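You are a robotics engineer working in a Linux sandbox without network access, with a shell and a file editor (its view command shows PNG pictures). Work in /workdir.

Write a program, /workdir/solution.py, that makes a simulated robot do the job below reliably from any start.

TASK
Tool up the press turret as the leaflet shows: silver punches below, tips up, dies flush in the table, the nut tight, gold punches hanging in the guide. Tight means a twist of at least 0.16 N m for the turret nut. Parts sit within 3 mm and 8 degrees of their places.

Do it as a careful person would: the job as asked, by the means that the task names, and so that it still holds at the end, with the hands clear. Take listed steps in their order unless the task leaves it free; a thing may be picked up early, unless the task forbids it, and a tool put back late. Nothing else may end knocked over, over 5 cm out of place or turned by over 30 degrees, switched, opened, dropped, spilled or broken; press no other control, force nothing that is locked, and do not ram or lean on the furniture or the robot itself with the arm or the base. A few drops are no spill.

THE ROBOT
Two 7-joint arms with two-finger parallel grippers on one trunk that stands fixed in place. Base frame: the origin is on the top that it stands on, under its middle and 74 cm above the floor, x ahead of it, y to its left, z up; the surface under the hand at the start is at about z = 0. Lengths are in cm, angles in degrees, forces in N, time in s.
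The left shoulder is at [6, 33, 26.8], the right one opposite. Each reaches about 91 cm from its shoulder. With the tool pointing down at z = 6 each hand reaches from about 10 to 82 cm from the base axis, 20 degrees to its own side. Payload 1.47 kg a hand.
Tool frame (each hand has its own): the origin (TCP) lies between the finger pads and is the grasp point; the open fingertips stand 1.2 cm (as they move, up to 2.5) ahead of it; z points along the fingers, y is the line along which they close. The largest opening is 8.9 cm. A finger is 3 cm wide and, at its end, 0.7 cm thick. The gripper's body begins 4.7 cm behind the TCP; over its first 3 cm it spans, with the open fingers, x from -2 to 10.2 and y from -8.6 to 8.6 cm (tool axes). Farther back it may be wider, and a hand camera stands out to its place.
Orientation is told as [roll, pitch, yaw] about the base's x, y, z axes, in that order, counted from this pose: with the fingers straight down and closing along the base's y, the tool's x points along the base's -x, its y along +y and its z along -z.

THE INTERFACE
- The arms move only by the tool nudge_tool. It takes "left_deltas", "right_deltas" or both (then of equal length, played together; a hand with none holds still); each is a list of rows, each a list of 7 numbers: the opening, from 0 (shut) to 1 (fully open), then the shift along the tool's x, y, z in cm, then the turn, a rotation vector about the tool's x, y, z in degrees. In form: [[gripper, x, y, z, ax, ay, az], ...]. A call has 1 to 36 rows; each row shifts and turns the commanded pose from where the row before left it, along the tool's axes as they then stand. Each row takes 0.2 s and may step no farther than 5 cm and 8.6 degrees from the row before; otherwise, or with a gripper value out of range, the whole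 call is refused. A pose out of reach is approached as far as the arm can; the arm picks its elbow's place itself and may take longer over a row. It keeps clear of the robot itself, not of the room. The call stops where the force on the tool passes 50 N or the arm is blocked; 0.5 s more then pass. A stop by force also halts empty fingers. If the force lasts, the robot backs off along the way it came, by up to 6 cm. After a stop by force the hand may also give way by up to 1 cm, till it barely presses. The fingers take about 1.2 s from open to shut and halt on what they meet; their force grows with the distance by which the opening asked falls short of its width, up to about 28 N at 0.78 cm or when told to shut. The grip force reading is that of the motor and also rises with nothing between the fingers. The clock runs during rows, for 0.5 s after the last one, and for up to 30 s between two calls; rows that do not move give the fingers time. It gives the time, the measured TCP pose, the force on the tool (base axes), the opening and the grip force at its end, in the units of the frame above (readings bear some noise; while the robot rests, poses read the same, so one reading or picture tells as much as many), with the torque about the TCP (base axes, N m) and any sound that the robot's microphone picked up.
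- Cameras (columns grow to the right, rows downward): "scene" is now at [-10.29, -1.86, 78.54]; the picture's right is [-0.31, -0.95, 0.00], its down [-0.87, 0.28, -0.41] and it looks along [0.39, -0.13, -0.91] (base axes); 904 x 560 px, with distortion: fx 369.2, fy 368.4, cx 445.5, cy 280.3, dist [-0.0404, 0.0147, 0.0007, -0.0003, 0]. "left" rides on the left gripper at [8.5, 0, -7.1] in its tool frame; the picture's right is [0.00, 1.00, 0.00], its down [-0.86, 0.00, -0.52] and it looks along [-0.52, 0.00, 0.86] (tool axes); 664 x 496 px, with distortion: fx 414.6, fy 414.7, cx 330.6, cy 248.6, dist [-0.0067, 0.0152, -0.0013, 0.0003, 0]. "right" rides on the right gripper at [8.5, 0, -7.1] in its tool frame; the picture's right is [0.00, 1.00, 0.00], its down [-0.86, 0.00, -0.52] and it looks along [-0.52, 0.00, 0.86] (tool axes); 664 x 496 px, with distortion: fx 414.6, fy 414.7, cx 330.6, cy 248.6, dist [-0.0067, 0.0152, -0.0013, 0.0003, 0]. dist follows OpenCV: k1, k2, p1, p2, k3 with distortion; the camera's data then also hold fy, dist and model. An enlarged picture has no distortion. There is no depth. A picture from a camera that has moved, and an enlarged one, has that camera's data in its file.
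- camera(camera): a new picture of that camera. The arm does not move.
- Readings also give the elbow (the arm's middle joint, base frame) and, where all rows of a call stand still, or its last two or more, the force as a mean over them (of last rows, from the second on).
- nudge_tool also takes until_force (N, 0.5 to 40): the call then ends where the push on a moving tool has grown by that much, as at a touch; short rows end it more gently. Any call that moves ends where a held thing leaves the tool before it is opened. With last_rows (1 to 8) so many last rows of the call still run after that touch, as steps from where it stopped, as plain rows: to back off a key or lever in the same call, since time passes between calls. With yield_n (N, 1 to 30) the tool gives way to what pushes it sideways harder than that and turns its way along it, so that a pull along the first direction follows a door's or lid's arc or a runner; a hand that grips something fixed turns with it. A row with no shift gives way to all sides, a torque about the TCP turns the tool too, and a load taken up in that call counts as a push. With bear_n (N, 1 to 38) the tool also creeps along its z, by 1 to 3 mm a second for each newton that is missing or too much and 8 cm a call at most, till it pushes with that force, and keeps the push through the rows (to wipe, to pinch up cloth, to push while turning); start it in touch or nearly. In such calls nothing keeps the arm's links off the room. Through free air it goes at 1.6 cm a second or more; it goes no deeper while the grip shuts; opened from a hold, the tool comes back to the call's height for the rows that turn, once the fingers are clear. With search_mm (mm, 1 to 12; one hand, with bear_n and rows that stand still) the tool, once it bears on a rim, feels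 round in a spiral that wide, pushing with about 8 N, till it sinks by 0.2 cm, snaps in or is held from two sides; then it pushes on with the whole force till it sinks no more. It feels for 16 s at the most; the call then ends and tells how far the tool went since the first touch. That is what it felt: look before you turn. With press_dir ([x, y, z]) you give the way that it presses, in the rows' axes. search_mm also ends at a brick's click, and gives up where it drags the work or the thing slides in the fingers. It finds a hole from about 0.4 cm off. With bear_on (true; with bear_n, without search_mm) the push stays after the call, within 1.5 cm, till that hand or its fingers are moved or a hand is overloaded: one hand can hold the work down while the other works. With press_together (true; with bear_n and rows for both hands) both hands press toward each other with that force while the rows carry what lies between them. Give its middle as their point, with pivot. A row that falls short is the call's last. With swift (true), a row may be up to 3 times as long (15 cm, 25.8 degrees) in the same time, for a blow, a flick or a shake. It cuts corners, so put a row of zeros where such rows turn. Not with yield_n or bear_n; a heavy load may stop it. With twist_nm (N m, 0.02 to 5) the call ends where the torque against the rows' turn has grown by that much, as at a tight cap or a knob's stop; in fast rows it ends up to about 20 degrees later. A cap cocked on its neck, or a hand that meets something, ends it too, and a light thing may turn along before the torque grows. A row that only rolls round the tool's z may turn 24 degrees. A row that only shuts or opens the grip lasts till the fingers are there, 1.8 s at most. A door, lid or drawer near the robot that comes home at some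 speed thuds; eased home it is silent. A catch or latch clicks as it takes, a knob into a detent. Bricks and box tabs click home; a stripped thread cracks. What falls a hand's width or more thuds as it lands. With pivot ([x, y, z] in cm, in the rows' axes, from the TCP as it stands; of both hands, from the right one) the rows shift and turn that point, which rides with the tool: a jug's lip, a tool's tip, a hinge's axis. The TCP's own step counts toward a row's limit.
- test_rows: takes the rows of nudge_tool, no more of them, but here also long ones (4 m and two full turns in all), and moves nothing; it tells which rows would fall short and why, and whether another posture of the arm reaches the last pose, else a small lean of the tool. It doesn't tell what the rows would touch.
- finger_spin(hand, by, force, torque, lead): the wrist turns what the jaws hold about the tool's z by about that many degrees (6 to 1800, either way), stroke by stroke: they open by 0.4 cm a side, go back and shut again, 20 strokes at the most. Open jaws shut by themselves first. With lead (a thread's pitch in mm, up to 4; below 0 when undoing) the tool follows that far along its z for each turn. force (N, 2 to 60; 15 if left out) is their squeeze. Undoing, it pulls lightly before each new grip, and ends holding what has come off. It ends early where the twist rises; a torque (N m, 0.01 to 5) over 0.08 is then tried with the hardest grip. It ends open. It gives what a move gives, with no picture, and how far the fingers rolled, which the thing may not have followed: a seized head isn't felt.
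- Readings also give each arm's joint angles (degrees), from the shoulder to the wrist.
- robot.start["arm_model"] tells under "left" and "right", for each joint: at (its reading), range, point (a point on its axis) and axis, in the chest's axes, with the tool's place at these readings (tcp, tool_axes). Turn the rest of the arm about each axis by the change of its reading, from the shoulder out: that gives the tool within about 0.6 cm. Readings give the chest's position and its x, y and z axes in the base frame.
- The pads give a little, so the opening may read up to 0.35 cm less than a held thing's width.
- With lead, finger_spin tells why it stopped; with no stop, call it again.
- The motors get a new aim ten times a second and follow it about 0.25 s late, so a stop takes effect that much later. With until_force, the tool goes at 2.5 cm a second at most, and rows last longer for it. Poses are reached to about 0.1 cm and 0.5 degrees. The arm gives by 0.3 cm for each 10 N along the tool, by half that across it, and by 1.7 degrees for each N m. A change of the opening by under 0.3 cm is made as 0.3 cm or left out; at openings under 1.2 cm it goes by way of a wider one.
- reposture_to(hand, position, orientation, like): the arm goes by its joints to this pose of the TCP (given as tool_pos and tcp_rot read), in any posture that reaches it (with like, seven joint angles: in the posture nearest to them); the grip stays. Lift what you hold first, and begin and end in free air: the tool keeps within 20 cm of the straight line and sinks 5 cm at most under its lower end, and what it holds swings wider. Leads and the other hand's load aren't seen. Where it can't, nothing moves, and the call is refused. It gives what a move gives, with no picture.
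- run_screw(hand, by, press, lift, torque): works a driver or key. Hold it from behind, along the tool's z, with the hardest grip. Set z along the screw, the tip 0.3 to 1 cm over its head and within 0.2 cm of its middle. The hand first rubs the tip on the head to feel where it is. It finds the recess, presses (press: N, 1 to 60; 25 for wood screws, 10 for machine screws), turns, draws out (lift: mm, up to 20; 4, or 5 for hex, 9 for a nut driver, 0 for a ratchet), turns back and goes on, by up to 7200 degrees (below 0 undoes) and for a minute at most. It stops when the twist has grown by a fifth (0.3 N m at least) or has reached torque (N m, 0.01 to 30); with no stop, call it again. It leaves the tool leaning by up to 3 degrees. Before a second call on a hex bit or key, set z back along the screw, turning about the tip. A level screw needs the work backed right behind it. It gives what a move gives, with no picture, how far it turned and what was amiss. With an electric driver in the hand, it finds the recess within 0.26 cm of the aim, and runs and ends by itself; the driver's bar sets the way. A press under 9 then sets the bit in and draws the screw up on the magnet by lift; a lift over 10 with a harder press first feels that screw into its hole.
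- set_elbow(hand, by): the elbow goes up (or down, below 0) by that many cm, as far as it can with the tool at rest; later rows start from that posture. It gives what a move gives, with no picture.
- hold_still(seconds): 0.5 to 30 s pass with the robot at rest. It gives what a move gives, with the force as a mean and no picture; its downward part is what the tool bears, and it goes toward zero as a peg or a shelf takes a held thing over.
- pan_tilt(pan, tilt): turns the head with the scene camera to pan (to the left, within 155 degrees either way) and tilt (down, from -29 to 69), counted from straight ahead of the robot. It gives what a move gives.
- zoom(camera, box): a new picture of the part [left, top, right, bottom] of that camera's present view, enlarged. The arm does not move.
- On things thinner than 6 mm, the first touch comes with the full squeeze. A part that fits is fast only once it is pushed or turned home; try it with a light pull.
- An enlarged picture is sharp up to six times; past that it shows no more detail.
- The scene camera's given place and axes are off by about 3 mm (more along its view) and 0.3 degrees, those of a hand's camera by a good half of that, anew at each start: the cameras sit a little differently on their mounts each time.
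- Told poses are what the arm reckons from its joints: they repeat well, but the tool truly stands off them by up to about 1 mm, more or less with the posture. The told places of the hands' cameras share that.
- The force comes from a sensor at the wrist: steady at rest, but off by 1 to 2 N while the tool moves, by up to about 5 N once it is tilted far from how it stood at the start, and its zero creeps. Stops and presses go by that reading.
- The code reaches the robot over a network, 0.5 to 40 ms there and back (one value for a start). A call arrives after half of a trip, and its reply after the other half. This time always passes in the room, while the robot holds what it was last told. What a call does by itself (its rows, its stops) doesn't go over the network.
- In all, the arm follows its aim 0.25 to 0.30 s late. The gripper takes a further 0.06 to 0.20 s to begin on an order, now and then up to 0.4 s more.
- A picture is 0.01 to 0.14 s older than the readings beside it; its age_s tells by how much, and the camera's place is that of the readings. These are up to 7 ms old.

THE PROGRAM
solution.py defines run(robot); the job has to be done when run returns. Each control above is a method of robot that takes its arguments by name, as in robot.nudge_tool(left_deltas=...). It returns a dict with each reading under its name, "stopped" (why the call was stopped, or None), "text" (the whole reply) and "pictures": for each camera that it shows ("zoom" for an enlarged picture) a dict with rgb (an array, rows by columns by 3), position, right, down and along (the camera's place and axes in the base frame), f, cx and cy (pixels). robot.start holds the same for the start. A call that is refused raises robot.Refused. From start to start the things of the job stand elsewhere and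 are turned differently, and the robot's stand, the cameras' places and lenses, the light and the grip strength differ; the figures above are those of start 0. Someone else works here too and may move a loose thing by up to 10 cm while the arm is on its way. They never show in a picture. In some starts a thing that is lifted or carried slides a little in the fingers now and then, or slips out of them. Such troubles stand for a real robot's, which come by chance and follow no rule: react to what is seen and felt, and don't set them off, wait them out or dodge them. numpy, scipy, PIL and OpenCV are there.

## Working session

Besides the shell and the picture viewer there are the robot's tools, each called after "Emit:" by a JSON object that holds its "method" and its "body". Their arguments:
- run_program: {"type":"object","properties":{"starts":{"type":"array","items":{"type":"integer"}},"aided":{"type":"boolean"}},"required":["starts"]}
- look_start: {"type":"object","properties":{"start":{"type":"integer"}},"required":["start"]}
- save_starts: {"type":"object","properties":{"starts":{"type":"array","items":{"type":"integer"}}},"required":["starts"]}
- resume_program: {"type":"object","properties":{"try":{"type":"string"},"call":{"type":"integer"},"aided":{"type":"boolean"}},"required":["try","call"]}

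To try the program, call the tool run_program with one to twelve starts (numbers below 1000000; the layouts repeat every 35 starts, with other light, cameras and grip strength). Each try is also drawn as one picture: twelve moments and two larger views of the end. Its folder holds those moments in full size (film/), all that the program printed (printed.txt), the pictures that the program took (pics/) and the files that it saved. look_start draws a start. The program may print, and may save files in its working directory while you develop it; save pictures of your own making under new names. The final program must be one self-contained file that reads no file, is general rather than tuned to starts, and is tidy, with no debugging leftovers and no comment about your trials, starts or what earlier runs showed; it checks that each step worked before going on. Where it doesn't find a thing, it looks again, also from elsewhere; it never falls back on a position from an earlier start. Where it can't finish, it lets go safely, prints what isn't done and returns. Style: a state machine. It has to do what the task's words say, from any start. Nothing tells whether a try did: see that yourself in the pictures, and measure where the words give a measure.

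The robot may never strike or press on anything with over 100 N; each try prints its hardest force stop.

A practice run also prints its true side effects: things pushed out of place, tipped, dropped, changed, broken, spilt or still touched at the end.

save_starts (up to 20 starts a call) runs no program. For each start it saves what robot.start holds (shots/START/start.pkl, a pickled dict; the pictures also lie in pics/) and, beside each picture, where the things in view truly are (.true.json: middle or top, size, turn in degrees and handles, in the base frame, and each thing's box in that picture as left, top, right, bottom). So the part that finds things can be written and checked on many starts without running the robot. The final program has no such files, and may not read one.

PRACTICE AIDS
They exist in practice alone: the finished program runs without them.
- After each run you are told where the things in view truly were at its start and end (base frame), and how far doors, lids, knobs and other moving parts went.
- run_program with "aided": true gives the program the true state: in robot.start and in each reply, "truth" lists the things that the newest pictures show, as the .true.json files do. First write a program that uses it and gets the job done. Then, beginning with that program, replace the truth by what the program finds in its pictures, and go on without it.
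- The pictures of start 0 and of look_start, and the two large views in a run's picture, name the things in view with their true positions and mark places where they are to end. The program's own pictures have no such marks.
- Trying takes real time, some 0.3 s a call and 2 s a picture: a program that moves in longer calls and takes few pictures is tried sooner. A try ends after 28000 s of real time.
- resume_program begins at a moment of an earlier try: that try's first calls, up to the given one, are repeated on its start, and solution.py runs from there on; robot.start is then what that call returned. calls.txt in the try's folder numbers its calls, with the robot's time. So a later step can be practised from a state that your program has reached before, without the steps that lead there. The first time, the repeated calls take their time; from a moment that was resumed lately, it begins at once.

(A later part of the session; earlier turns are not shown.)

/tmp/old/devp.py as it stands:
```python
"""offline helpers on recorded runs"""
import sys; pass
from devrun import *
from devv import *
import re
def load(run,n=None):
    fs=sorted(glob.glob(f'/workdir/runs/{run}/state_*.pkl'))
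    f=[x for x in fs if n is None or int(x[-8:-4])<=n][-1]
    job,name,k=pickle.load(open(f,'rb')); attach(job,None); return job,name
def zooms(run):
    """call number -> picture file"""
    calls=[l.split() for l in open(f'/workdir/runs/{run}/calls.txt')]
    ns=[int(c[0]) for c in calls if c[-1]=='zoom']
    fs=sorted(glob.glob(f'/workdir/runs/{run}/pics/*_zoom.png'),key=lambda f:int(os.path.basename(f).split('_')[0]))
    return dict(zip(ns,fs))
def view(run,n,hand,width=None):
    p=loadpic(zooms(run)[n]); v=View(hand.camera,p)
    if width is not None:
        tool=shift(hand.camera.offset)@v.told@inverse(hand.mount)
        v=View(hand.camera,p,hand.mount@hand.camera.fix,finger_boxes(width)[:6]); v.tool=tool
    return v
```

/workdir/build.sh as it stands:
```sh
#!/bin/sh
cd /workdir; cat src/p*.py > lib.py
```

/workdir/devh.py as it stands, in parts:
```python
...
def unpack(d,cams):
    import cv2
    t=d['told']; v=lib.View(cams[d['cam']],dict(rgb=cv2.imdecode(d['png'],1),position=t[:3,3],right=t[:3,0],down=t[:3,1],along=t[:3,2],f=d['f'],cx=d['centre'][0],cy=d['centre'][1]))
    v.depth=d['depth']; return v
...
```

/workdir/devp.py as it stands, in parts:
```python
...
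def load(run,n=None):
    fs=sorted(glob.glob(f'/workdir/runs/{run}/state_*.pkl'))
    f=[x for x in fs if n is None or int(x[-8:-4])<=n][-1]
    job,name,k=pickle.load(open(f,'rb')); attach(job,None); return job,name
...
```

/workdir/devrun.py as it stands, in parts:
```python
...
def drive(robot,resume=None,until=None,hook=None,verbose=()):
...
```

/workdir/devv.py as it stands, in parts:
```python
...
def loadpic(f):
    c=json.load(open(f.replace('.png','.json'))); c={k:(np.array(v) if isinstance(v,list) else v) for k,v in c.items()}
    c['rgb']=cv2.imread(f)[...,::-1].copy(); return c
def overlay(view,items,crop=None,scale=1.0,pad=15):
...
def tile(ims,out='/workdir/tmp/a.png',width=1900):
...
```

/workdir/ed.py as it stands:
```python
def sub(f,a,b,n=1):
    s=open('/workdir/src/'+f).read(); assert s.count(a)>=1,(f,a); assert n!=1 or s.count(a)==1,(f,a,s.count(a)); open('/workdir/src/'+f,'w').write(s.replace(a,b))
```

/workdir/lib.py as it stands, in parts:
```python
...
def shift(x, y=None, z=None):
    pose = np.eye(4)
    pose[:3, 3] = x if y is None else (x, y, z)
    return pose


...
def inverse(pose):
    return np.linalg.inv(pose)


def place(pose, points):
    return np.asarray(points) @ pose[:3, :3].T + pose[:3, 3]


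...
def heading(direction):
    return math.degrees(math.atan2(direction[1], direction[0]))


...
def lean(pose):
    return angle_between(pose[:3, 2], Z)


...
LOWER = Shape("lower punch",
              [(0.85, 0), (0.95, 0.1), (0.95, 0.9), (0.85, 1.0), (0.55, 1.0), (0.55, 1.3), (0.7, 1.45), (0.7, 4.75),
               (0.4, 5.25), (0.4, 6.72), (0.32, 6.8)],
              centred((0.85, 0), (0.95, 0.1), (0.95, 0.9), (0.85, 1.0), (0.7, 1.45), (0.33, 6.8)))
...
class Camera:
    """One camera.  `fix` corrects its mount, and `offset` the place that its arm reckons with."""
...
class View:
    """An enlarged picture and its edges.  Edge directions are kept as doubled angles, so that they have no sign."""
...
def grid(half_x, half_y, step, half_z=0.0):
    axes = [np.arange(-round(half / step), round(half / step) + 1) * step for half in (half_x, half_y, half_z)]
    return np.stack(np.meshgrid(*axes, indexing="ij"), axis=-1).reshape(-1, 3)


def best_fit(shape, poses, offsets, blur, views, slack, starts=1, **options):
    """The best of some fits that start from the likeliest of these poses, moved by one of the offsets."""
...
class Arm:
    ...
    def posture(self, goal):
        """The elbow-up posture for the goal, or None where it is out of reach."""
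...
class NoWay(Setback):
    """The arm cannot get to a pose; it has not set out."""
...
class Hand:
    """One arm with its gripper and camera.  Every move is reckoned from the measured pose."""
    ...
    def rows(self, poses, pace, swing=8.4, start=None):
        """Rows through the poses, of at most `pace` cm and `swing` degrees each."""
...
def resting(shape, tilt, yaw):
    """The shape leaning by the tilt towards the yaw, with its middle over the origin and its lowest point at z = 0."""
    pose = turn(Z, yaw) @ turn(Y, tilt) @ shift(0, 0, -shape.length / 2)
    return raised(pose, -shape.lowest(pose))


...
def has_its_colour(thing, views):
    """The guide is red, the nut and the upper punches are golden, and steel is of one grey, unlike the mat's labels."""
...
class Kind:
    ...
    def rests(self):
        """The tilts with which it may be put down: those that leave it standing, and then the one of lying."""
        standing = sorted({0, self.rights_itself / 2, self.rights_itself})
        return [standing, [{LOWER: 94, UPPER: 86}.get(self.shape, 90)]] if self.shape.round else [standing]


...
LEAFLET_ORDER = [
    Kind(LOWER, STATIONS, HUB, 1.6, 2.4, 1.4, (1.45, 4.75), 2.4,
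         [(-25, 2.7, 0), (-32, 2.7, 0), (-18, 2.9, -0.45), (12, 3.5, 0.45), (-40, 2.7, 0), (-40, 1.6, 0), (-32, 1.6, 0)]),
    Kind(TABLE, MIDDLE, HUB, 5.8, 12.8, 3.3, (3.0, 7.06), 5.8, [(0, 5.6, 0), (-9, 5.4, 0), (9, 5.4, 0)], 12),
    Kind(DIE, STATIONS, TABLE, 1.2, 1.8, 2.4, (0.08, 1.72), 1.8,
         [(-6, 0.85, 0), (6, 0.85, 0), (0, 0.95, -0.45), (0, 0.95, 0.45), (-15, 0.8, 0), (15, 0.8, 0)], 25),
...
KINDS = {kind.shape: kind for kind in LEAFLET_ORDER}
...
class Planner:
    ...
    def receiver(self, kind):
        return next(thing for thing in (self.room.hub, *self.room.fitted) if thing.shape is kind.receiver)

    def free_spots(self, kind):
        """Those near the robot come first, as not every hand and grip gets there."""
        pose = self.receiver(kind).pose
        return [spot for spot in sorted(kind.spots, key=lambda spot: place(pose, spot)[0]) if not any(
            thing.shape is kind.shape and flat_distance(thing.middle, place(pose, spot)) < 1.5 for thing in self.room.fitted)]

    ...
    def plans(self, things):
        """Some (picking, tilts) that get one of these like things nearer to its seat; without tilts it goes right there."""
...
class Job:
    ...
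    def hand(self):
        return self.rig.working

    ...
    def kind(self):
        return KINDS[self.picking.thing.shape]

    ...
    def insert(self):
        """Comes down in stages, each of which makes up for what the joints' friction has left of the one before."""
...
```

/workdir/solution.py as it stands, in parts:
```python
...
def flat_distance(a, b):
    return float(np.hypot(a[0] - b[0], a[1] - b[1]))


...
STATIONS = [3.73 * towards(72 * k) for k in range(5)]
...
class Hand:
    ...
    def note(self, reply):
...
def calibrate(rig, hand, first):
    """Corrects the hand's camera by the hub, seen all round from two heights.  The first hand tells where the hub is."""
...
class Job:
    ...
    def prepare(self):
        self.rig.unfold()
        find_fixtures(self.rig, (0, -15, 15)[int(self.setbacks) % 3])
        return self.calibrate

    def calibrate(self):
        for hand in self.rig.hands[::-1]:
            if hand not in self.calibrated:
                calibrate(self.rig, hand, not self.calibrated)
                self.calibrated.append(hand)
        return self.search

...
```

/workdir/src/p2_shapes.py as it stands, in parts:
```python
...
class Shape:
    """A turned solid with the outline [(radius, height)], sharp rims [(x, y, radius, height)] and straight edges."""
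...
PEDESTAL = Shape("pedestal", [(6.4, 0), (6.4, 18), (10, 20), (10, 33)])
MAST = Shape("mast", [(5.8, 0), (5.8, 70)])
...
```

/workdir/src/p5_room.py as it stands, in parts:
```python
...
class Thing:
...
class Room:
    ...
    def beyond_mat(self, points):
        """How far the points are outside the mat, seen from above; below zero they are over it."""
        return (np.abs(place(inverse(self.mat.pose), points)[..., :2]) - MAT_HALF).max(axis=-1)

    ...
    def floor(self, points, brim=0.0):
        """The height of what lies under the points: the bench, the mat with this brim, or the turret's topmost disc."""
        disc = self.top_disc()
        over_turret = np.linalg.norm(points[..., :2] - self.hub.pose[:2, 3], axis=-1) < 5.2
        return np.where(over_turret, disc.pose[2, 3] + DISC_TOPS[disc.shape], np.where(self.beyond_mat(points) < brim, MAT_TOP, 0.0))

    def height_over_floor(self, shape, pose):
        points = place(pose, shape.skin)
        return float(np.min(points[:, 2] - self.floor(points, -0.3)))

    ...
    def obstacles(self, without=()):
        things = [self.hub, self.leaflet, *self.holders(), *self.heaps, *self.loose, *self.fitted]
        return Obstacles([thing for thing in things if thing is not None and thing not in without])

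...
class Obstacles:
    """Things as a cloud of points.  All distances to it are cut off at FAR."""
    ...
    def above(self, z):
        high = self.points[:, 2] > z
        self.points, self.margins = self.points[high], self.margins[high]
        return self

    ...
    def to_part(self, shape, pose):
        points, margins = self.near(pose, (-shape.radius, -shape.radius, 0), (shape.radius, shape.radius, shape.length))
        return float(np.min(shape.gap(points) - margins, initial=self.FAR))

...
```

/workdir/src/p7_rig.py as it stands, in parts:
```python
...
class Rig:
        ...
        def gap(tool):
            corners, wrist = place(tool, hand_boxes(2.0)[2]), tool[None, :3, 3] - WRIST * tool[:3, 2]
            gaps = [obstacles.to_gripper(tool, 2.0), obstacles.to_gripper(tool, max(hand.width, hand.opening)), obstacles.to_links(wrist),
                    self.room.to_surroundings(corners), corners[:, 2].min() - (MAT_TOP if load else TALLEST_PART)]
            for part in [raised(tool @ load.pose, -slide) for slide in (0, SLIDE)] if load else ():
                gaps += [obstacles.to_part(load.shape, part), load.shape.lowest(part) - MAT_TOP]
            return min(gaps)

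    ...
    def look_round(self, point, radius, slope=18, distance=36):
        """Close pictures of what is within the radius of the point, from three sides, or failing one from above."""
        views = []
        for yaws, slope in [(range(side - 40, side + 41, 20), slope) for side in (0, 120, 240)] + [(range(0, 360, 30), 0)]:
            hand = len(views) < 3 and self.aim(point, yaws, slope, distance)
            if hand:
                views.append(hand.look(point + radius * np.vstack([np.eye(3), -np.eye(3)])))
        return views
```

```bash
cd /workdir && cat devp.py devh.py; cat > t70.py <<'E'
import json,glob,numpy as np,sys
from devv import *
P=np.array([7.9,3.8,0.8]); rows=[]
for f in sorted(glob.glob('runs/040_start74/pics/*_zoom.json'),key=lambda f:int(f.split('/')[-1].split('_')[0])):
    c=json.load(open(f)); R=np.array([c['right'],c['down'],c['along']]); l=R@(P-c['position'])
    if l[2]<3: continue
    u,v=c['f']*l[:2]/l[2]+[c['cx'],c['cy']]
    if 0<u<664 and 0<v<498: rows.append((f,u,v,l[2],c['f'],c['position']))
print(len(rows))
for r in rows[:60]: print(r[0].split('/')[-1],np.round(r[1:5]),r[5])
ims=[]
for f,u,v,d,ff,p in rows[:40]:
    im=cv2.imread(f.replace('.json','.png'))[...,::-1]; h=int(9*ff/d)
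    im=np.pad(im,((h,h),(h,h),(0,0)))[int(v):int(v)+2*h,int(u):int(u)+2*h]; im=cv2.resize(im,(230,230),interpolation=cv2.INTER_AREA)
    cv2.putText(im,f.split('/')[-1].split('_')[0],(4,18),0,0.6,(255,0,0),2); ims.append(im)
tile(ims)
E
python3 t70.py
```

```text
"""offline helpers on recorded runs"""
import sys; sys.path.insert(0,'/workdir')
from devrun import *
from devv import *
import re
def load(run,n=None):
    fs=sorted(glob.glob(f'/workdir/runs/{run}/state_*.pkl'))
    f=[x for x in fs if n is None or int(x[-8:-4])<=n][-1]
    job,name,k=pickle.load(open(f,'rb')); attach(job,None); return job,name
def zooms(run):
    """call number -> picture file"""
    calls=[l.split() for l in open(f'/workdir/runs/{run}/calls.txt')]
    ns=[int(c[0]) for c in calls if c[-1]=='zoom']
    fs=sorted(glob.glob(f'/workdir/runs/{run}/pics/*_zoom.png'),key=lambda f:int(os.path.basename(f).split('_')[0]))
    return dict(zip(ns,fs))
def view(run,n,hand,width=None):
    p=loadpic(zooms(run)[n]); v=View(hand.camera,p)
    if width is not None:
        tool=shift(hand.camera.offset)@v.told@inverse(hand.mount)
        v=View(hand.camera,p,hand.mount@hand.camera.fix,finger_boxes(width)[:6]); v.tool=tool
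    return v
"""dev hooks: logging of fits / calls, pickling"""
import sys; sys.path.insert(0,'/workdir')
import lib, pickle, time, numpy as np
np.set_printoptions(precision=2,suppress=True,linewidth=200)
class Counted:
    def __init__(s,robot,n=0): s.r=robot; s.n=n; s.clock=0; s.Refused=robot.Refused; s.start=robot.start; s.verbose=False
    def __getattr__(s,k):
        if k.startswith('__') or k=='r': raise AttributeError(k)
        f=getattr(s.r,k)
        def g(**a):
            r=f(**a); s.n+=1; s.clock=r.get('clock',s.clock)
            if k=='test_rows' and 'fall short' in r['text']: print(f'   [{s.n}] test:',r['text'][:300])
            if k not in('test_rows','set_elbow'):
                odd=[l for l in r['text'].split('\n') if any(w in l for w in ('reach','stopped','sound','heard','thud','click','rolled','search','went'))]
                if odd: print(f'   [{s.n}] {k}:',odd)
            if s.verbose: print(r['text'])
            st=s.__dict__.setdefault('stats',{'low':99})
            st[k]=st.get(k,0)+1
            for side in ('left','right'):
                z=r.get(side+'_elbow',[0,0,99])[2]
                if z<min(st['low'],33): print(f'   [{s.n}] LOW ELBOW',side,r[side+'_elbow'])
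                st['low']=min(st['low'],z)
            if r.get('truth') and r.get('pictures'): s.news(r['truth'])
            return r
        return g
    def news(s,truth):
        known=s.__dict__.setdefault('known',[])
        for t in (truth['things'] if isinstance(truth,dict) else truth):
            c=t.get('centre')
            if c is None or not any(w in t['name'] for w in ('punch','die','nut','hub')): continue
            if not any(n==t['name'] and np.linalg.norm(np.subtract(c,p))<0.15 for n,p in known):
                known.append((t['name'],c)); print(f"      TRUTH [{s.n}] {t['name']} {c} tilt {t.get('tilt')} yaw {t.get('yaw')}")
    def __getstate__(s): return dict(n=s.n,clock=s.clock)
    def __setstate__(s,d): s.__dict__.update(d)
def pack(v):
    import cv2
    return dict(cam=v.camera.name,png=cv2.imencode('.png',v.rgb)[1],told=v.told,f=v.f,centre=v.centre,depth=v.depth)
def unpack(d,cams):
    import cv2
    t=d['told']; v=lib.View(cams[d['cam']],dict(rgb=cv2.imdecode(d['png'],1),position=t[:3,3],right=t[:3,0],down=t[:3,1],along=t[:3,2],f=d['f'],cx=d['centre'][0],cy=d['centre'][1]))
    v.depth=d['depth']; return v
def log_fits():
    f0=lib.fit
    def f(shape,pose,views,*a,**k):
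        r=f0(shape,pose,views,*a,**k)
        print(f'      fit {shape.name}: {r.pose[:3,3]} lean {lib.lean(r.pose):.1f} yaw {lib.heading(r.pose[:3,0]):.1f} score {r.score:.2f} moved {r.pose[:3,3]-pose[:3,3]}')
        return r
    lib.fit=f
def quiet():
    sys.stdout=open('log.txt','w',buffering=1)

def _by_name(s):
    for k,v in vars(lib).items():
        if v is s: return (_get,(k,))
def _get(k): return getattr(lib,k)
lib.Shape.__reduce__=_by_name
234
146_zoom.json [513.  58.  41. 798.] [23.73, 19.96, 41.8]
157_zoom.json [515. 120.  41. 799.] [38.7, 6.99, 41.74]
165_zoom.json [346. 305.  41. 799.] [23.98, -6.0, 41.86]
183_zoom.json [654. 487.  41. 798.] [24.12, -33.12, 41.88]
472_zoom.json [268. 195.  41. 798.] [21.96, 10.05, 41.74]
490_zoom.json [298. 427.  41. 798.] [21.95, -17.01, 41.77]
579_zoom.json [629. 254.  35. 591.] [25.62, -28.3, 14.69]
597_zoom.json [595. 481.  33. 804.] [33.52, 21.76, 15.35]
629_zoom.json [487. 427.  49. 524.] [59.59, 17.26, 5.96]
644_zoom.json [375.  54.  41. 798.] [20.05, 26.0, 41.81]
663_zoom.json [206. 312.  41. 799.] [20.05, -0.0, 41.76]
681_zoom.json [663. 116.  41. 798.] [19.97, -26.91, 41.81]
723_zoom.json [ 331.  249.   36. 1714.] [7.85, 3.85, 36.64]
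907_zoom.json [437.  84.  41. 798.] [17.9, 6.93, 41.85]
932_zoom.json [329.  76.  41. 799.] [17.81, -20.08, 41.73]
981_zoom.json [ 336.  250.   36. 1712.] [7.89, 3.69, 36.76]
1081_zoom.json [283. 240.  41. 798.] [18.02, 22.91, 41.74]
1096_zoom.json [533. 266.  41. 798.] [18.0, -3.04, 41.71]
1227_zoom.json [ 340.  246.   36. 1712.] [8.01, 3.67, 36.89]
1312_zoom.json [439. 199.  41. 798.] [17.92, 12.9, 41.83]
1330_zoom.json [438. 131.  41. 798.] [17.97, -14.03, 41.79]
1376_zoom.json [ 346.  258.   36. 1714.] [7.88, 3.39, 36.86]
1547_zoom.json [307. 195.  41. 798.] [17.95, 19.92, 41.71]
1567_zoom.json [ 89. 213.  41. 799.] [18.01, -6.0, 41.82]
1638_zoom.json [ 343.  262.   36. 1714.] [7.79, 3.47, 36.65]
1682_zoom.json [ 207.  337.   39. 1659.] [21.72, 5.63, 37.24]
1699_zoom.json [ 511.  245.   38. 1724.] [11.3, 1.86, 39.03]
1713_zoom.json [295. 226.  19. 786.] [20.57, 2.75, 14.92]
1727_zoom.json [ 383.  220.   39. 1724.] [9.04, 3.02, 39.46]
1747_zoom.json [518. 281.  41. 798.] [17.94, 10.13, 41.82]
1769_zoom.json [430. 285.  41. 799.] [18.17, -16.94, 41.95]
1867_zoom.json [ 336.  247.   36. 1713.] [7.96, 3.84, 36.62]
2018_zoom.json [164.  66.  41. 798.] [17.98, 25.98, 41.76]
2037_zoom.json [ 98. 283.  41. 799.] [17.91, -0.09, 41.75]
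2055_zoom.json [445.  11.  41. 799.] [17.78, -27.02, 41.73]
2075_zoom.json [ 335.  246.   36. 1718.] [7.97, 3.76, 36.56]
2214_zoom.json [439.  83.  41. 798.] [17.83, 6.93, 41.78]
2238_zoom.json [328.  78.  41. 799.] [18.02, -20.11, 41.76]
2320_zoom.json [ 338.  249.   36. 1717.] [7.96, 3.69, 36.68]
2425_zoom.json [281. 245.  41. 798.] [17.95, 22.89, 41.79]
2440_zoom.json [534. 263.  41. 798.] [18.02, -3.0, 41.75]
2530_zoom.json [ 341.  246.   36. 1719.] [8.06, 3.62, 36.95]
2653_zoom.json [434. 197.  41. 798.] [17.91, 12.89, 41.75]
2671_zoom.json [441. 135.  41. 798.] [18.02, -14.07, 41.7]
2900_zoom.json [439. 334.  41. 798.] [17.99, 19.83, 41.78]
2908_zoom.json [ 42. 432.  41. 798.] [44.93, 7.0, 41.81]
2915_zoom.json [441. 284.  41. 798.] [17.88, -6.06, 41.81]
2966_zoom.json [ 337.  249.   36. 1709.] [8.08, 3.84, 36.65]
3079_zoom.json [440. 138.  41. 798.] [17.92, 9.96, 41.81]
3101_zoom.json [277. 104.  41. 799.] [18.06, -17.03, 41.72]
3177_zoom.json [ 349.  265.   36. 1721.] [7.89, 3.26, 36.8]
3236_zoom.json [162.  68.  41. 798.] [18.05, 25.88, 41.77]
3255_zoom.json [ 95. 280.  41. 799.] [17.92, 0.04, 41.79]
3273_zoom.json [445.  11.  41. 799.] [18.07, -27.16, 41.82]
3295_zoom.json [ 333.  249.   36. 1708.] [7.9, 3.8, 36.58]
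3392_zoom.json [439.  84.  41. 798.] [18.07, 6.92, 41.75]
3415_zoom.json [331.  75.  41. 799.] [17.98, -20.03, 41.73]
3489_zoom.json [ 338.  247.   36. 1719.] [7.98, 3.67, 36.72]
3544_zoom.json [277. 245.  41. 798.] [17.88, 22.92, 41.74]
3559_zoom.json [533. 266.  41. 798.] [17.95, -2.93, 41.68]
```

View /workdir/tmp/a.png

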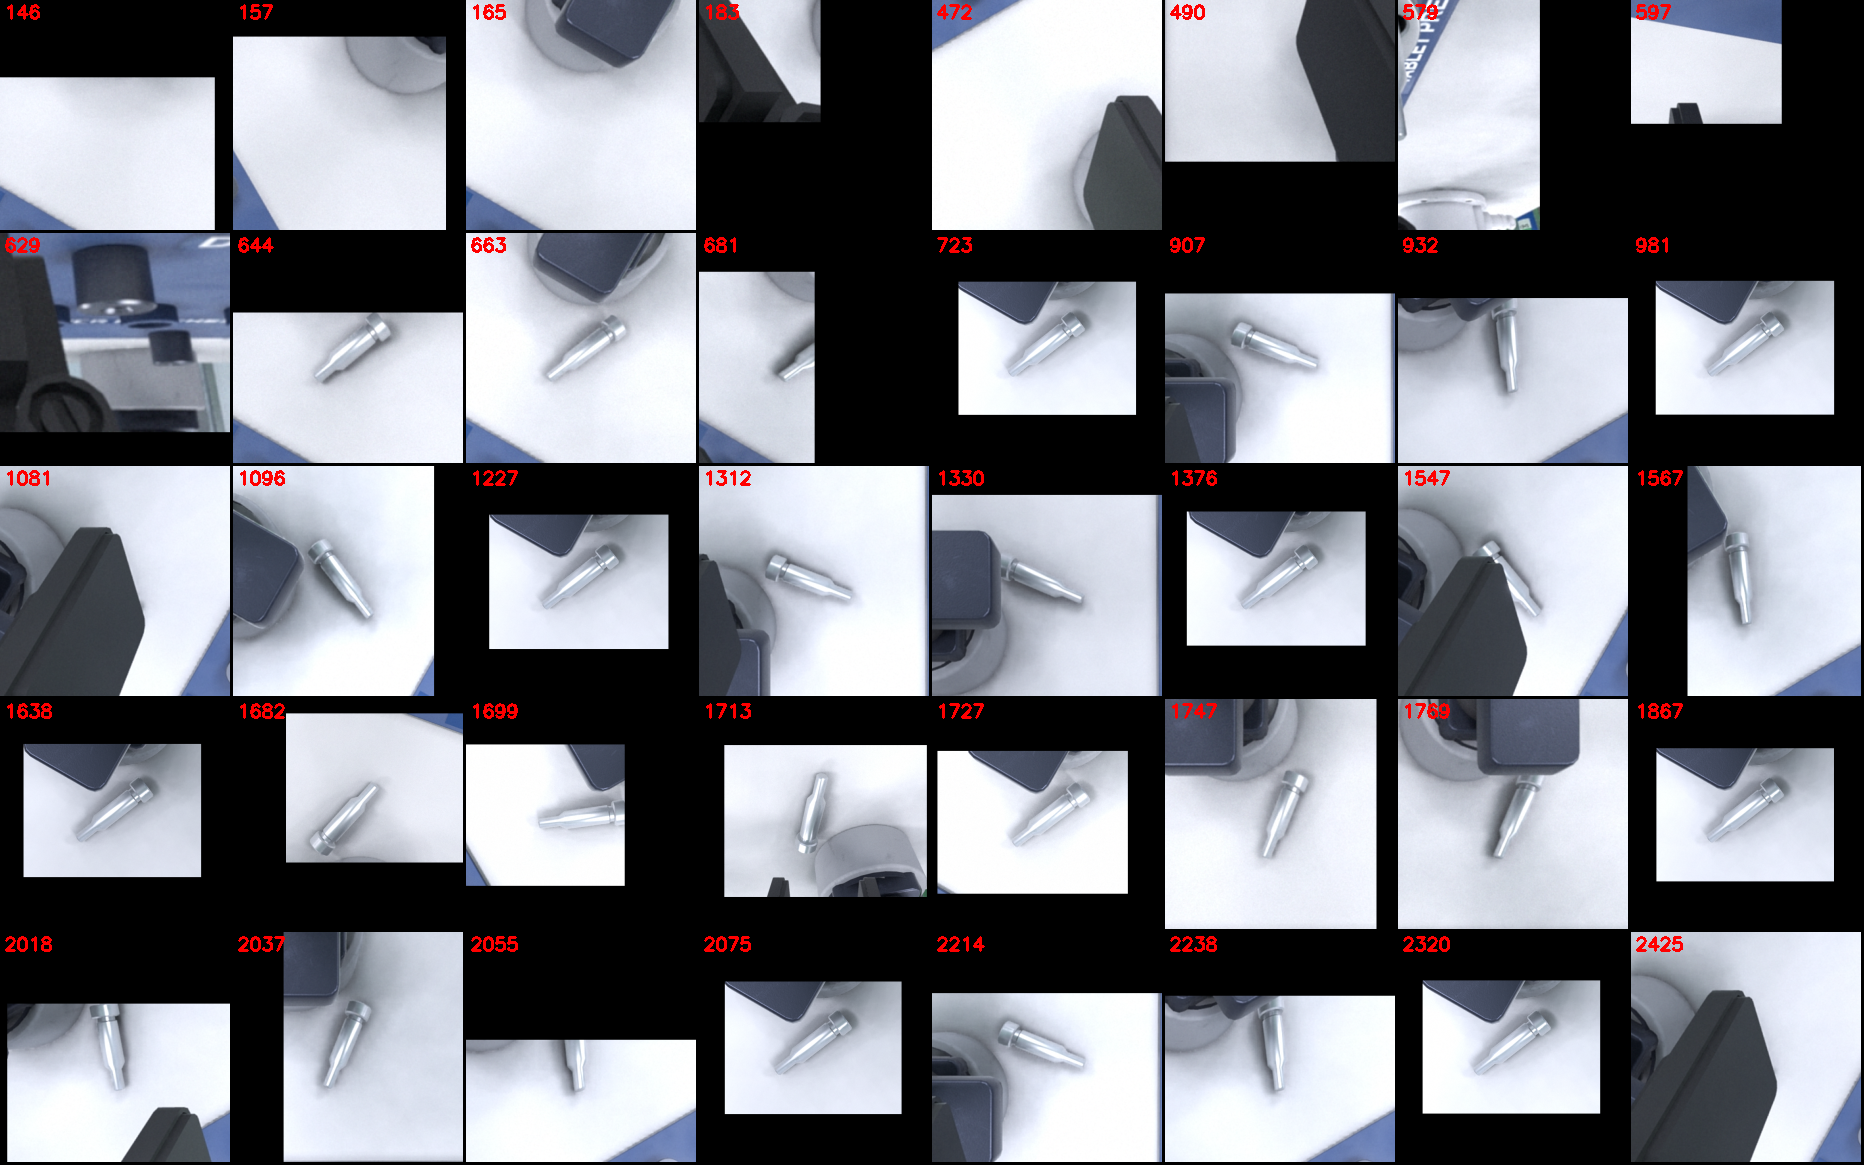

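```bash
cd /workdir && cat > t71.py <<'E'
import sys
from devv import *
ims=[]
for k in sys.argv[1:]:
    im=cv2.imread(f'runs/040_start74/pics/{k}_zoom.png')[...,::-1].copy(); im=(255*(im/255.)**0.6).astype(np.uint8)
    cv2.putText(im,k,(4,18),0,0.6,(255,0,0),2); ims.append(im)
tile(ims,width=2010)
E
python3 t71.py 165 663 1312 1330 1713 1096; for k in 165 663 1312 1330 1713 1096; do cat runs/040_start74/pics/${k}_zoom.json; echo; done
```

```text
{"position": [23.98, -6.0, 41.86], "right": [-0.4996, 0.8662, -0.0019], "down": [0.8662, 0.4996, -0.0032], "along": [-0.0019, -0.0033, -1.0], "f": 799.2, "cx": 23.0, "cy": 478.7, "age_s": 0.049}
{"position": [20.05, -0.0, 41.76], "right": [-0.502, 0.8649, 0.0006], "down": [0.8649, 0.502, -0.0018], "along": [-0.0018, -0.0004, -1.0], "f": 799.2, "cx": 23.0, "cy": 478.7, "age_s": 0.019}
{"position": [17.92, 12.9, 41.83], "right": [1.0, 0.001, 0.0022], "down": [0.0011, -1.0, -0.0026], "along": [0.0022, 0.0026, -1.0], "f": 798.2, "cx": 635.6, "cy": 20.2, "age_s": 0.037}
{"position": [17.97, -14.03, 41.79], "right": [1.0, 0.002, 0.0026], "down": [0.002, -1.0, -0.0007], "along": [0.0026, 0.0007, -1.0], "f": 798.1, "cx": 635.6, "cy": 478.4, "age_s": 0.022}
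{"position": [20.57, 2.75, 14.92], "right": [-0.1462, -0.9823, 0.1171], "down": [-0.6118, 0.1828, 0.7696], "along": [-0.7773, 0.0409, -0.6277], "f": 786.3, "cx": 329.7, "cy": 348.8, "age_s": 0.044}
{"position": [18.0, -3.04, 41.71], "right": [0.8673, 0.4979, -0.0025], "down": [0.4979, -0.8673, -0.0016], "along": [-0.0029, 0.0002, -1.0], "f": 798.1, "cx": 635.6, "cy": 478.4, "age_s": 0.019}
```

View /workdir/tmp/a.png

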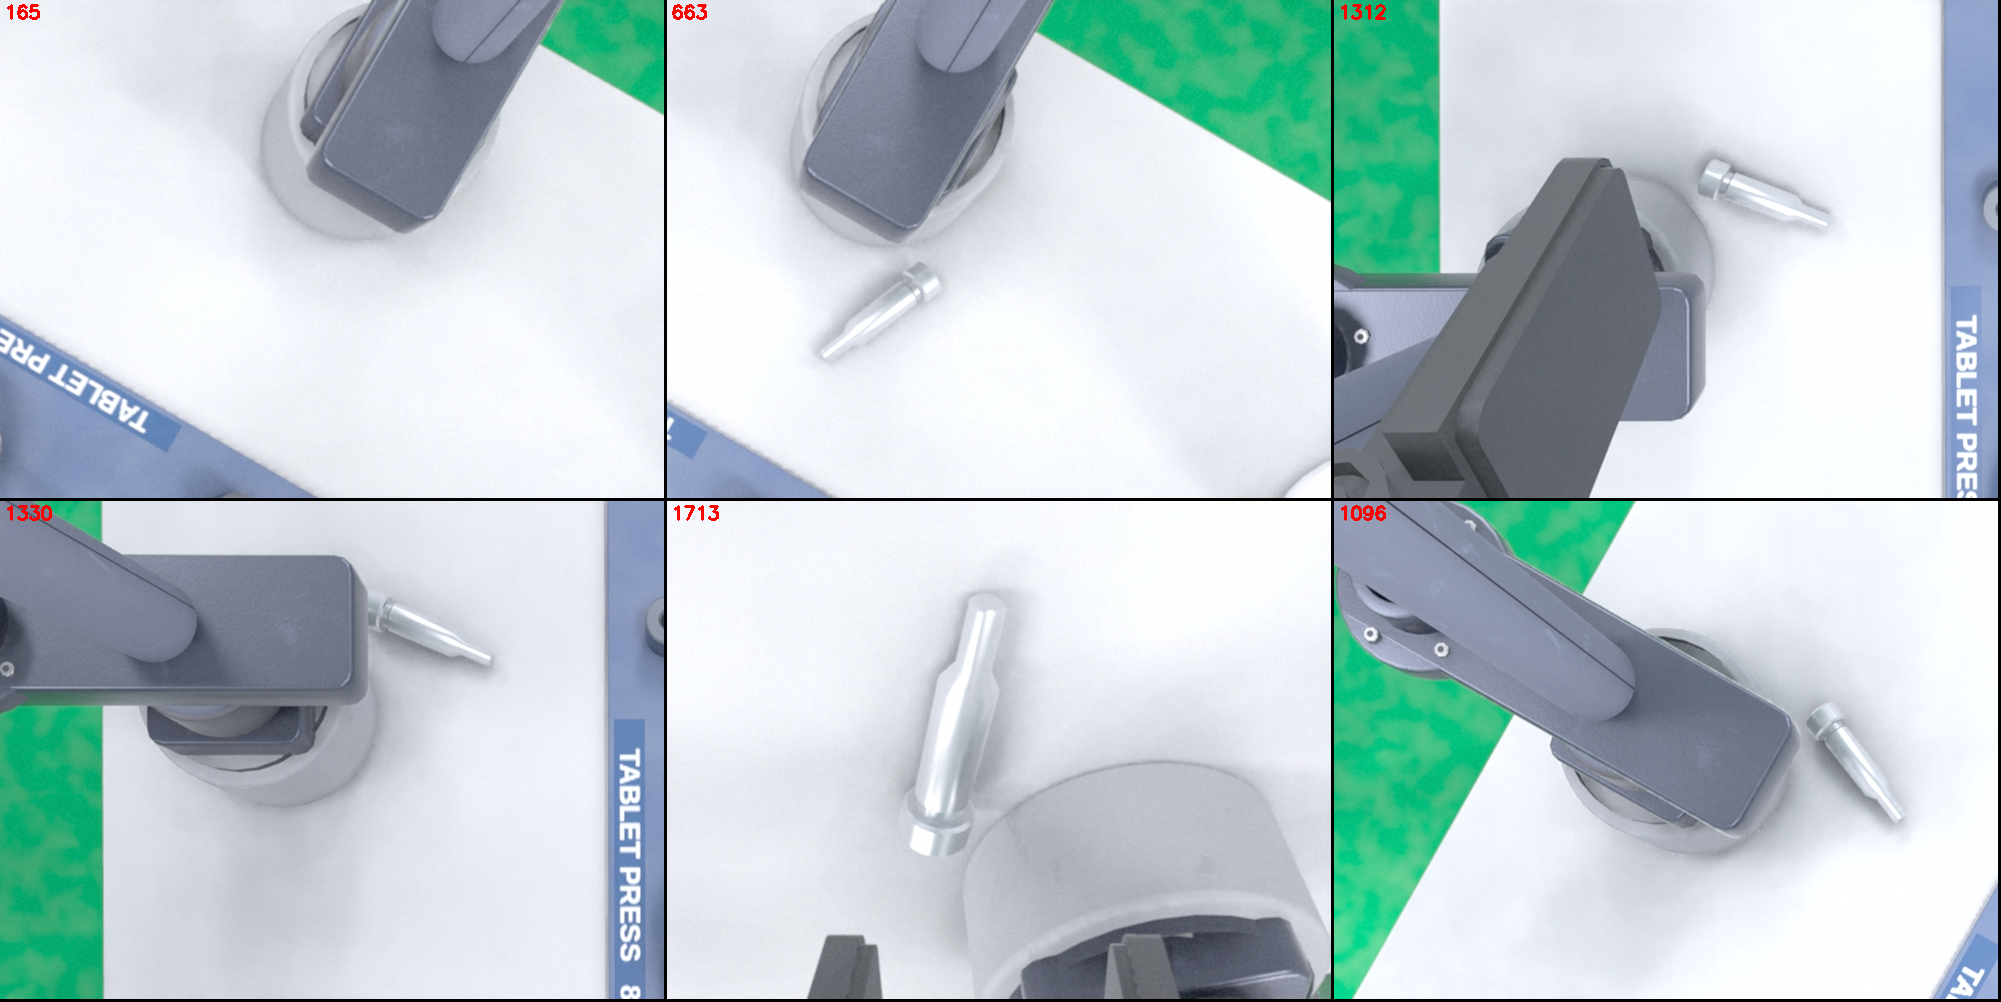

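```bash
cd /workdir && cat t35.py; cat ed.py; ls runs/039_start25 | head -20; grep -n "MAST\|robot_parts" src/*.py
```

```text
from devp import *
rng=np.random.default_rng(int(sys.argv[1])); N=int(sys.argv[2]); names=sys.argv[3].split(',')
res=collections.Counter()
def first(run):
    for f in sorted(glob.glob(f'/workdir/runs/{run}/state_*.pkl')):
        job,_=load(run,int(f[-8:-4]))
        if job.room.loose: return job
for it in range(N):
    run=rng.choice(['022_start1','022_start4','022_start13','022_start17']); job=first(run); P=job.planner; room=job.room; room.vacant=[]
    dy=rng.choice([0,10,20,30])-(room.hub.pose[1,3]+13)
    for t in (room.hub,room.mat,room.leaflet,*room.loose,*room.heaps): t.pose=shift(0,dy,0)@t.pose
    shape=vars(lib)[rng.choice(names)]; kind=KINDS[shape]
    for k in LEAFLET_ORDER:
        if k is kind: break
        room.loose=[t for t in room.loose if t.shape is not k.shape]
        for spot in k.spots: room.fitted.append(Thing(k.shape,P.receiver(k).pose@shift(spot+k.seat*Z)))
    mine=[t for t in room.loose if t.shape is shape]; room.loose=[t for t in room.loose if t.shape is not shape]
    # the last of its kind; which station is left follows the usual order
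    for spot in P.free_spots(kind)[:-1]: room.fitted.append(Thing(shape,P.receiver(kind).pose@shift(spot+kind.seat*Z)))
    ob=room.obstacles()
    while 1:
        p=mine[rng.integers(len(mine))].middle*(1,1,0)+np.r_[rng.normal(0,4,2),0]
        tilt=kind.rests()[-1][0] if shape is not NUT or rng.random()<.5 else 180
        pose=shift(p+room.floor(p)*Z)@resting(shape,tilt,rng.uniform(0,360))
        if room.floor(p)<1 and abs(room.height_over_floor(shape,pose))<0.1 and ob.to_part(shape,pose)>-0.1 and p[0]<47: break
    th=Thing(shape,pose,0.15); room.loose.append(th); t=time.time(); pl=P.plans([th])
    how='none' if not pl else 'direct' if pl[0][1] is None else ('other ' if pl[0][0].thing is not th else '')+f'via {pl[0][1]} w{pl[0][0].width}'
    res[shape.name,how]+=1
    if how=='none' or time.time()-t>15: print(shape.name,'hub y %.0f'%room.hub.pose[1,3],th.middle-room.hub.pose[:3,3],'tilt',tilt,'dir %.0f'%heading(pose[:3,2]),how,'%.0f s'%(time.time()-t),flush=True)
for k,v in sorted(res.items()): print(k,v)
def sub(f,a,b,n=1):
    s=open('/workdir/src/'+f).read(); assert s.count(a)>=1,(f,a); assert n!=1 or s.count(a)==1,(f,a,s.count(a)); open('/workdir/src/'+f,'w').write(s.replace(a,b))
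calls.txt
film
film.png
log.txt
pics
printed.txt
solution.py
state_0007.pkl
state_0124.pkl
state_0200.pkl
state_0225.pkl
state_0226.pkl
state_0231.pkl
state_0242.pkl
state_0243.pkl
state_0248.pkl
state_0249.pkl
state_0253.pkl
state_0255.pkl
state_0256.pkl
src/p2_shapes.py:158:MAST = Shape("mast", [(5.8, 0), (5.8, 70)])
src/p5_room.py:24:        self.robot_parts = [Thing(PEDESTAL, shift(x, y, 0), 0.8) for x, y, _ in shoulders] + [Thing(MAST, np.eye(4), 0.8)]
src/p7_rig.py:26:        self.own_parts = Obstacles(self.room.robot_parts)
src/p8_find.py:163:    for thing in (room.hub, *room.loose, *room.robot_parts, *(room.holders() if manner != PROPPED else ())):
```

Emit:
{"method": "save_starts", "body": {"starts": [74]}}

```text
shots/74: start.pkl, pics/000_scene.true.json, pics/000_right.true.json, pics/000_left.true.json
```

```bash
cd /workdir && cat > /tmp/e1.py <<'E'
import sys; sys.path.insert(0,'/workdir')
from ed import sub
sub('p2_shapes.py','''MAST = Shape("mast", [(5.8, 0), (5.8, 70)])
''','''MAST = Shape("mast", [(4.6, 0), (4.6, 11), (3.0, 11), (3.0, 70)])
BEAM = Shape("nose of the beam that carries the mast", [(3.3, 0), (3.3, 2.2)])
''')
sub('p5_room.py','''        self.robot_parts = [Thing(PEDESTAL, shift(x, y, 0), 0.8) for x, y, _ in shoulders] + [Thing(MAST, np.eye(4), 0.8)]
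''','''        self.robot_parts = [Thing(PEDESTAL, shift(x, y, 0), 0.8) for x, y, _ in shoulders]
        self.robot_parts += [Thing(MAST, np.eye(4), 0.6), Thing(BEAM, shift(4.0, 0, 8.7), 0.6)]
''')
sub('p7_rig.py','''        """Close pictures of what is within the radius of the point, from three sides, or failing one from above."""
        views = []
        for yaws, slope in [(range(side - 40, side + 41, 20), slope) for side in (0, 120, 240)] + [(range(0, 360, 30), 0)]:
''','''        """Three close pictures of what is within the radius of the point: from all sides, or else from above and from lower down."""
        views, sides = [], [range(side - 40, side + 41, 20) for side in (0, 120, 240)]
        stands = [(yaws, slope) for yaws in sides] + [(range(0, 360, 30), 0)]
        for yaws, slope in stands + [(yaws, slope + lower) for lower in (14, 28) for yaws in sides]:
''')
E
python3 /tmp/e1.py && ./build.sh && cat > t72.py <<'E'
"""views and plans for fallen parts anywhere on the bench"""
from devp import *
rng=np.random.default_rng(int(sys.argv[1])); N=int(sys.argv[2]); names=sys.argv[3].split(',')
res=collections.Counter()
def first(run):
    for f in sorted(glob.glob(f'/workdir/runs/{run}/state_*.pkl')):
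        job,_=load(run,int(f[-8:-4]))
        if job.room.loose: return job
def travel(rig,hand,goal,load=None,onward=()):
    if hand.arm.posture(goal) is None: raise NoWay('x')
    hand.pose=goal
Rig.travel=travel; Hand.look=lambda h,p,most=6: (h.pose@h.mount)[:3,3]
for it in range(N):
    run=rng.choice(['039_start25','039_start27','039_start30','039_start31']); job=first(run); P=job.planner; room=job.room
    room.robot_parts=Room([h.arm.shoulder for h in job.rig.hands]).robot_parts; job.rig.own_parts=Obstacles(room.robot_parts)
    dy=rng.choice([0,10,20,30])-(room.hub.pose[1,3]+13)
    for t in (room.hub,room.mat,room.leaflet,*room.loose,*room.heaps): t.pose=shift(0,dy,0)@t.pose
    shape=vars(lib)[rng.choice(names)]; kind=KINDS[shape]
    for k in LEAFLET_ORDER:
        if k is kind: break
        room.loose=[t for t in room.loose if t.shape is not k.shape]
        for spot in k.spots: room.fitted.append(Thing(k.shape,P.receiver(k).pose@shift(spot+k.seat*Z)))
    room.loose=[t for t in room.loose if t.shape is not shape]
    for spot in P.free_spots(kind)[:-1]: room.fitted.append(Thing(shape,P.receiver(kind).pose@shift(spot+kind.seat*Z)))
    ob=room.obstacles()
    while 1:
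        p=np.r_[rng.uniform(-2,56),room.mat.pose[1,3]+rng.uniform(-48,48),0]
        if room.beyond_mat(p)<0: continue
        tilt=kind.rests()[-1][0]
        pose=shift(p+room.floor(p)*Z)@resting(shape,tilt,rng.uniform(0,360))
        b=place(inverse(room.leaflet.pose),p)
        if b[0]>0 and abs(b[1])<22: continue
        if abs(room.height_over_floor(shape,pose))<0.1 and ob.to_part(shape,pose)>-0.1 and job.rig.own_parts.to_part(shape,pose)>-0.6 and all(t.gap(p+Z)>0 for t in room.robot_parts): break
    th=Thing(shape,pose,0.15); nv=len(job.rig.look_round(th.middle,6.0)); room.loose.append(th); t=time.time(); pl=P.plans([th])
    how='none' if not pl else 'direct' if pl[0][1] is None else ('other ' if pl[0][0].thing is not th else '')+'via'
    res[shape.name,how]+=1; res['views',str(nv)]+=1
    if how in('none','other via') or nv<2: print(shape.name,'hub y %.0f'%room.hub.pose[1,3],th.middle,'dir %.0f'%heading(pose[:3,2]),how,'views',nv,'%.0f s'%(time.time()-t),flush=True)
for k,v in sorted(res.items()): print(k,v)
E
(timeout 560 python3 t72.py 1 60 LOWER,UPPER > tmp/t72a.txt 2>&1 &) ; timeout 560 python3 t72.py 2 60 DIE,NUT,LOWER > tmp/t72b.txt 2>&1; sleep 5; cat tmp/t72a.txt tmp/t72b.txt
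```

```text
lower punch hub y 17 [-0.4  41.34  0.79] dir -166 none views 3 3 s
upper punch hub y -13 [ -0.03 -43.02   0.79] dir -117 none views 3 3 s
upper punch hub y -13 [ -1.84 -25.87   0.79] dir 21 none views 3 3 s
upper punch hub y -3 [ 44.72 -25.31   0.79] dir 102 none views 3 2 s
die hub y -3 [  1.2 -24.6   1.2] dir -123 none views 3 4 s
nut hub y -3 [ 54.42 -25.29   1.6 ] dir 93 none views 3 1 s
die hub y 17 [  9.35 -24.64   1.2 ] dir -61 none views 3 4 s
lower punch hub y 17 [13.68 37.66  0.79] dir 85 none views 3 3 s
lower punch hub y -13 [-1.32 24.73  0.79] dir -16 none views 3 3 s
die hub y -13 [55.36 31.49  1.2 ] dir -4 none views 3 1 s
die hub y -3 [ 1.23 -5.68  1.2 ] dir -54 none views 3 4 s
('die', 'none') 4
('die', 'via') 17
('lower punch', 'direct') 4
('lower punch', 'none') 2
('lower punch', 'via') 13
('nut', 'none') 1
('nut', 'via') 19
('views', '3') 60
```

```bash
cd /workdir; cat tmp/t72a.txt | tail -8; cat > t73.py <<'E'
from devp import *
cam=Camera('left',loadpic('runs/040_start74/pics/000_left.png'))
def V(k): return View(cam,loadpic(f'runs/040_start74/pics/{k}_zoom.png'))
pose=shift(7.9,3.8,0)@resting(LOWER,93.4,-19)
ims=[]
for ks in ([723],[981],[1638],[1682],[1699],[1713],[1727],[1638,1682,1699],[663,644,907,932]):
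    vs=[V(k) for k in ks]
    s=best_fit(LOWER,[pose],grid(0.8,0.8,0.06),0.06,vs,(0.05,0.05,0.05,1,1,2),starts=2)
    print(ks,Thing(LOWER,s.pose).middle,round(lean(s.pose)),round(heading(s.pose[:3,2])),'%.2f %.2f'%(s.score,s.core),has_its_colour(Thing(LOWER,s.pose),vs))
    if len(ks)==1: ims.append(overlay(vs[0],[(LOWER,s.pose)],crop=True,scale=1.3))
tile(ims,width=1500)
E
python3 t73.py
```

```text
lower punch hub y 17 [-0.4  41.34  0.79] dir -166 none views 3 3 s
upper punch hub y -13 [ -0.03 -43.02   0.79] dir -117 none views 3 3 s
upper punch hub y -13 [ -1.84 -25.87   0.79] dir 21 none views 3 3 s
upper punch hub y -3 [ 44.72 -25.31   0.79] dir 102 none views 3 2 s
upper punch hub y 7 [ 0.14 39.02  0.79] dir 19 none views 3 3 s
upper punch hub y -3 [ 3.83 -5.19  0.79] dir -130 none views 3 3 s
[723] [7.95 3.54 0.78] 94 -20 0.38 0.27 True
[981] [7.93 3.55 0.79] 94 -20 0.37 0.30 True
[1638] [7.71 2.96 0.76] 94 -20 0.33 0.36 True
[1682] [7.67 3.96 0.8 ] 93 -20 0.43 0.40 True
[1699] [7.88 3.88 0.77] 94 -20 0.25 0.25 True
[1713] [7.78 4.04 0.76] 95 -20 0.40 0.28 True
[1727] [8.02 4.02 0.71] 95 -20 0.32 0.19 True
[1638, 1682, 1699] [7.67 3.97 0.82] 92 -20 0.25 0.27 True
[663, 644, 907, 932] [7.99 4.01 0.89] 91 -20 0.33 0.29 True
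```

View /workdir/tmp/a.png

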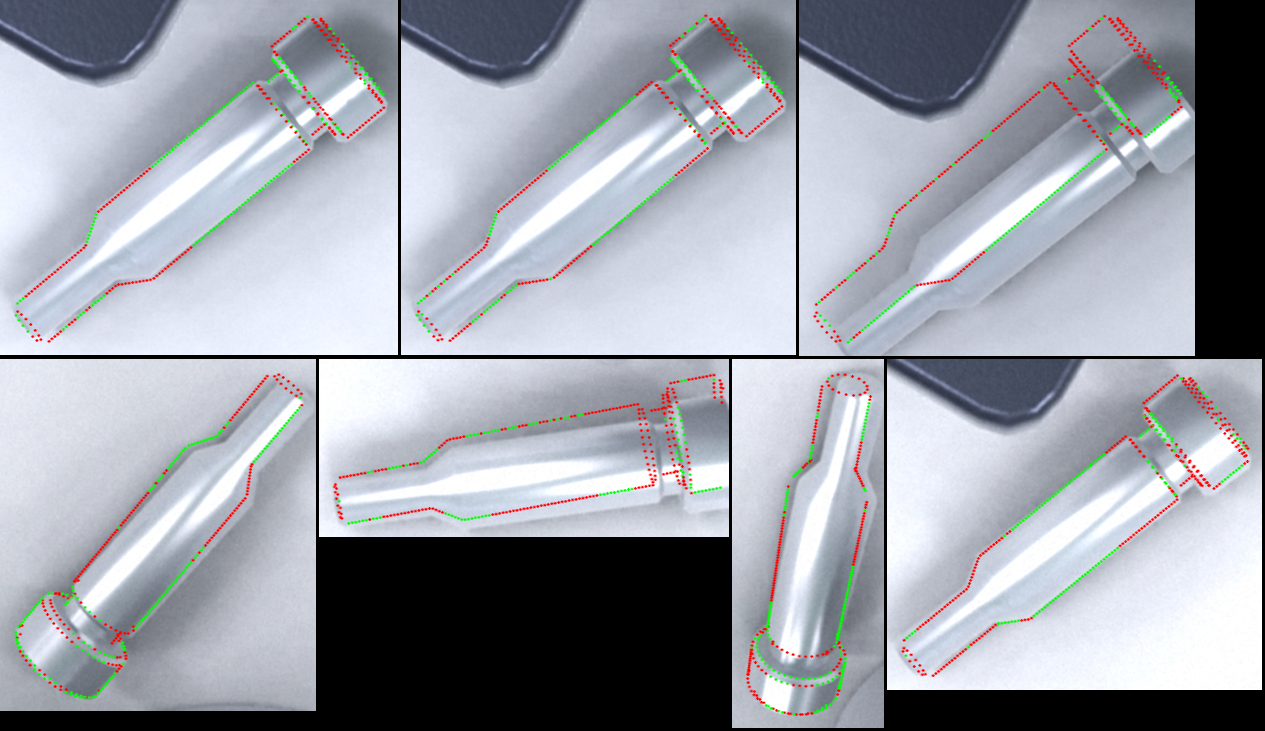

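```bash
cd /workdir && sed -n 622,645p runs/040_start74/calls.txt | tr '\n' ';'; python3 - <<'E'
import pickle
s=pickle.load(open('/workdir/shots/74/start.pkl','rb')); print(s.keys())
E
cat > stub74.py <<'E'
import sys; sys.path.insert(0,'/workdir')
from devrun import *
T0=time.time()
def until(job,state): return time.time()-T0>2400 or len(job.room.fitted)>=5
def hook(job,state):
    job.prepare(); job.calibrate()
    for a in range(5):
        p=job.room.hub.pose@shift(STATIONS[a]+1.6*Z)
        if any(flat_distance(p[:3,3],q)<1 for q in ((22,-14.1),(25.5,-16.7),(23.3,-10),(27.7,-10))): job.room.fitted.append(Thing(LOWER,p))
    return job.search
def run(robot):
    s=pickle.load(open('/workdir/shots/74/start.pkl','rb'))
    for k in s:
        if k not in robot.start or k=='pictures': robot.start[k]=s[k]
    H=Hand.__init__
    def init(h,r,side):
        now=r.start; r.start=s; H(h,r,side); r.start=now; h.note(now)
    Hand.__init__=init
    drive(robot,until=until,hook=hook)
E
cp stub74.py solution.py
```

```text
622 748.7 s zoom;623 748.9 s test_rows;624 750.6 s nudge_tool;625 752.0 s nudge_tool;626 753.0 s nudge_tool;627 753.0 s zoom;628 753.1 s zoom;629 753.1 s zoom;630 753.2 s zoom;631 753.5 s test_rows;632 754.5 s nudge_tool;633 756.1 s nudge_tool;634 757.7 s nudge_tool;635 759.2 s nudge_tool;636 760.8 s nudge_tool;637 762.4 s nudge_tool;638 764.0 s nudge_tool;639 765.6 s nudge_tool;640 767.1 s nudge_tool;641 768.0 s set_elbow;642 768.9 s set_elbow;643 770.5 s nudge_tool;644 771.6 s set_elbow;645 773.2 s nudge_tool;dict_keys(['stopped', 'text', 'clock', 'left_tool_pos', 'left_tcp_rot', 'left_contact_force', 'left_ft_torque', 'left_width', 'left_finger_force', 'left_joint angles', 'left_elbow', 'right_tool_pos', 'right_tcp_rot', 'right_contact_force', 'right_ft_torque',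 'right_width', 'right_finger_force', 'right_joint angles', 'right_elbow', 'chest position', 'chest axes', 'head pan, tilt', 'pictures', 'arm_model'])
```

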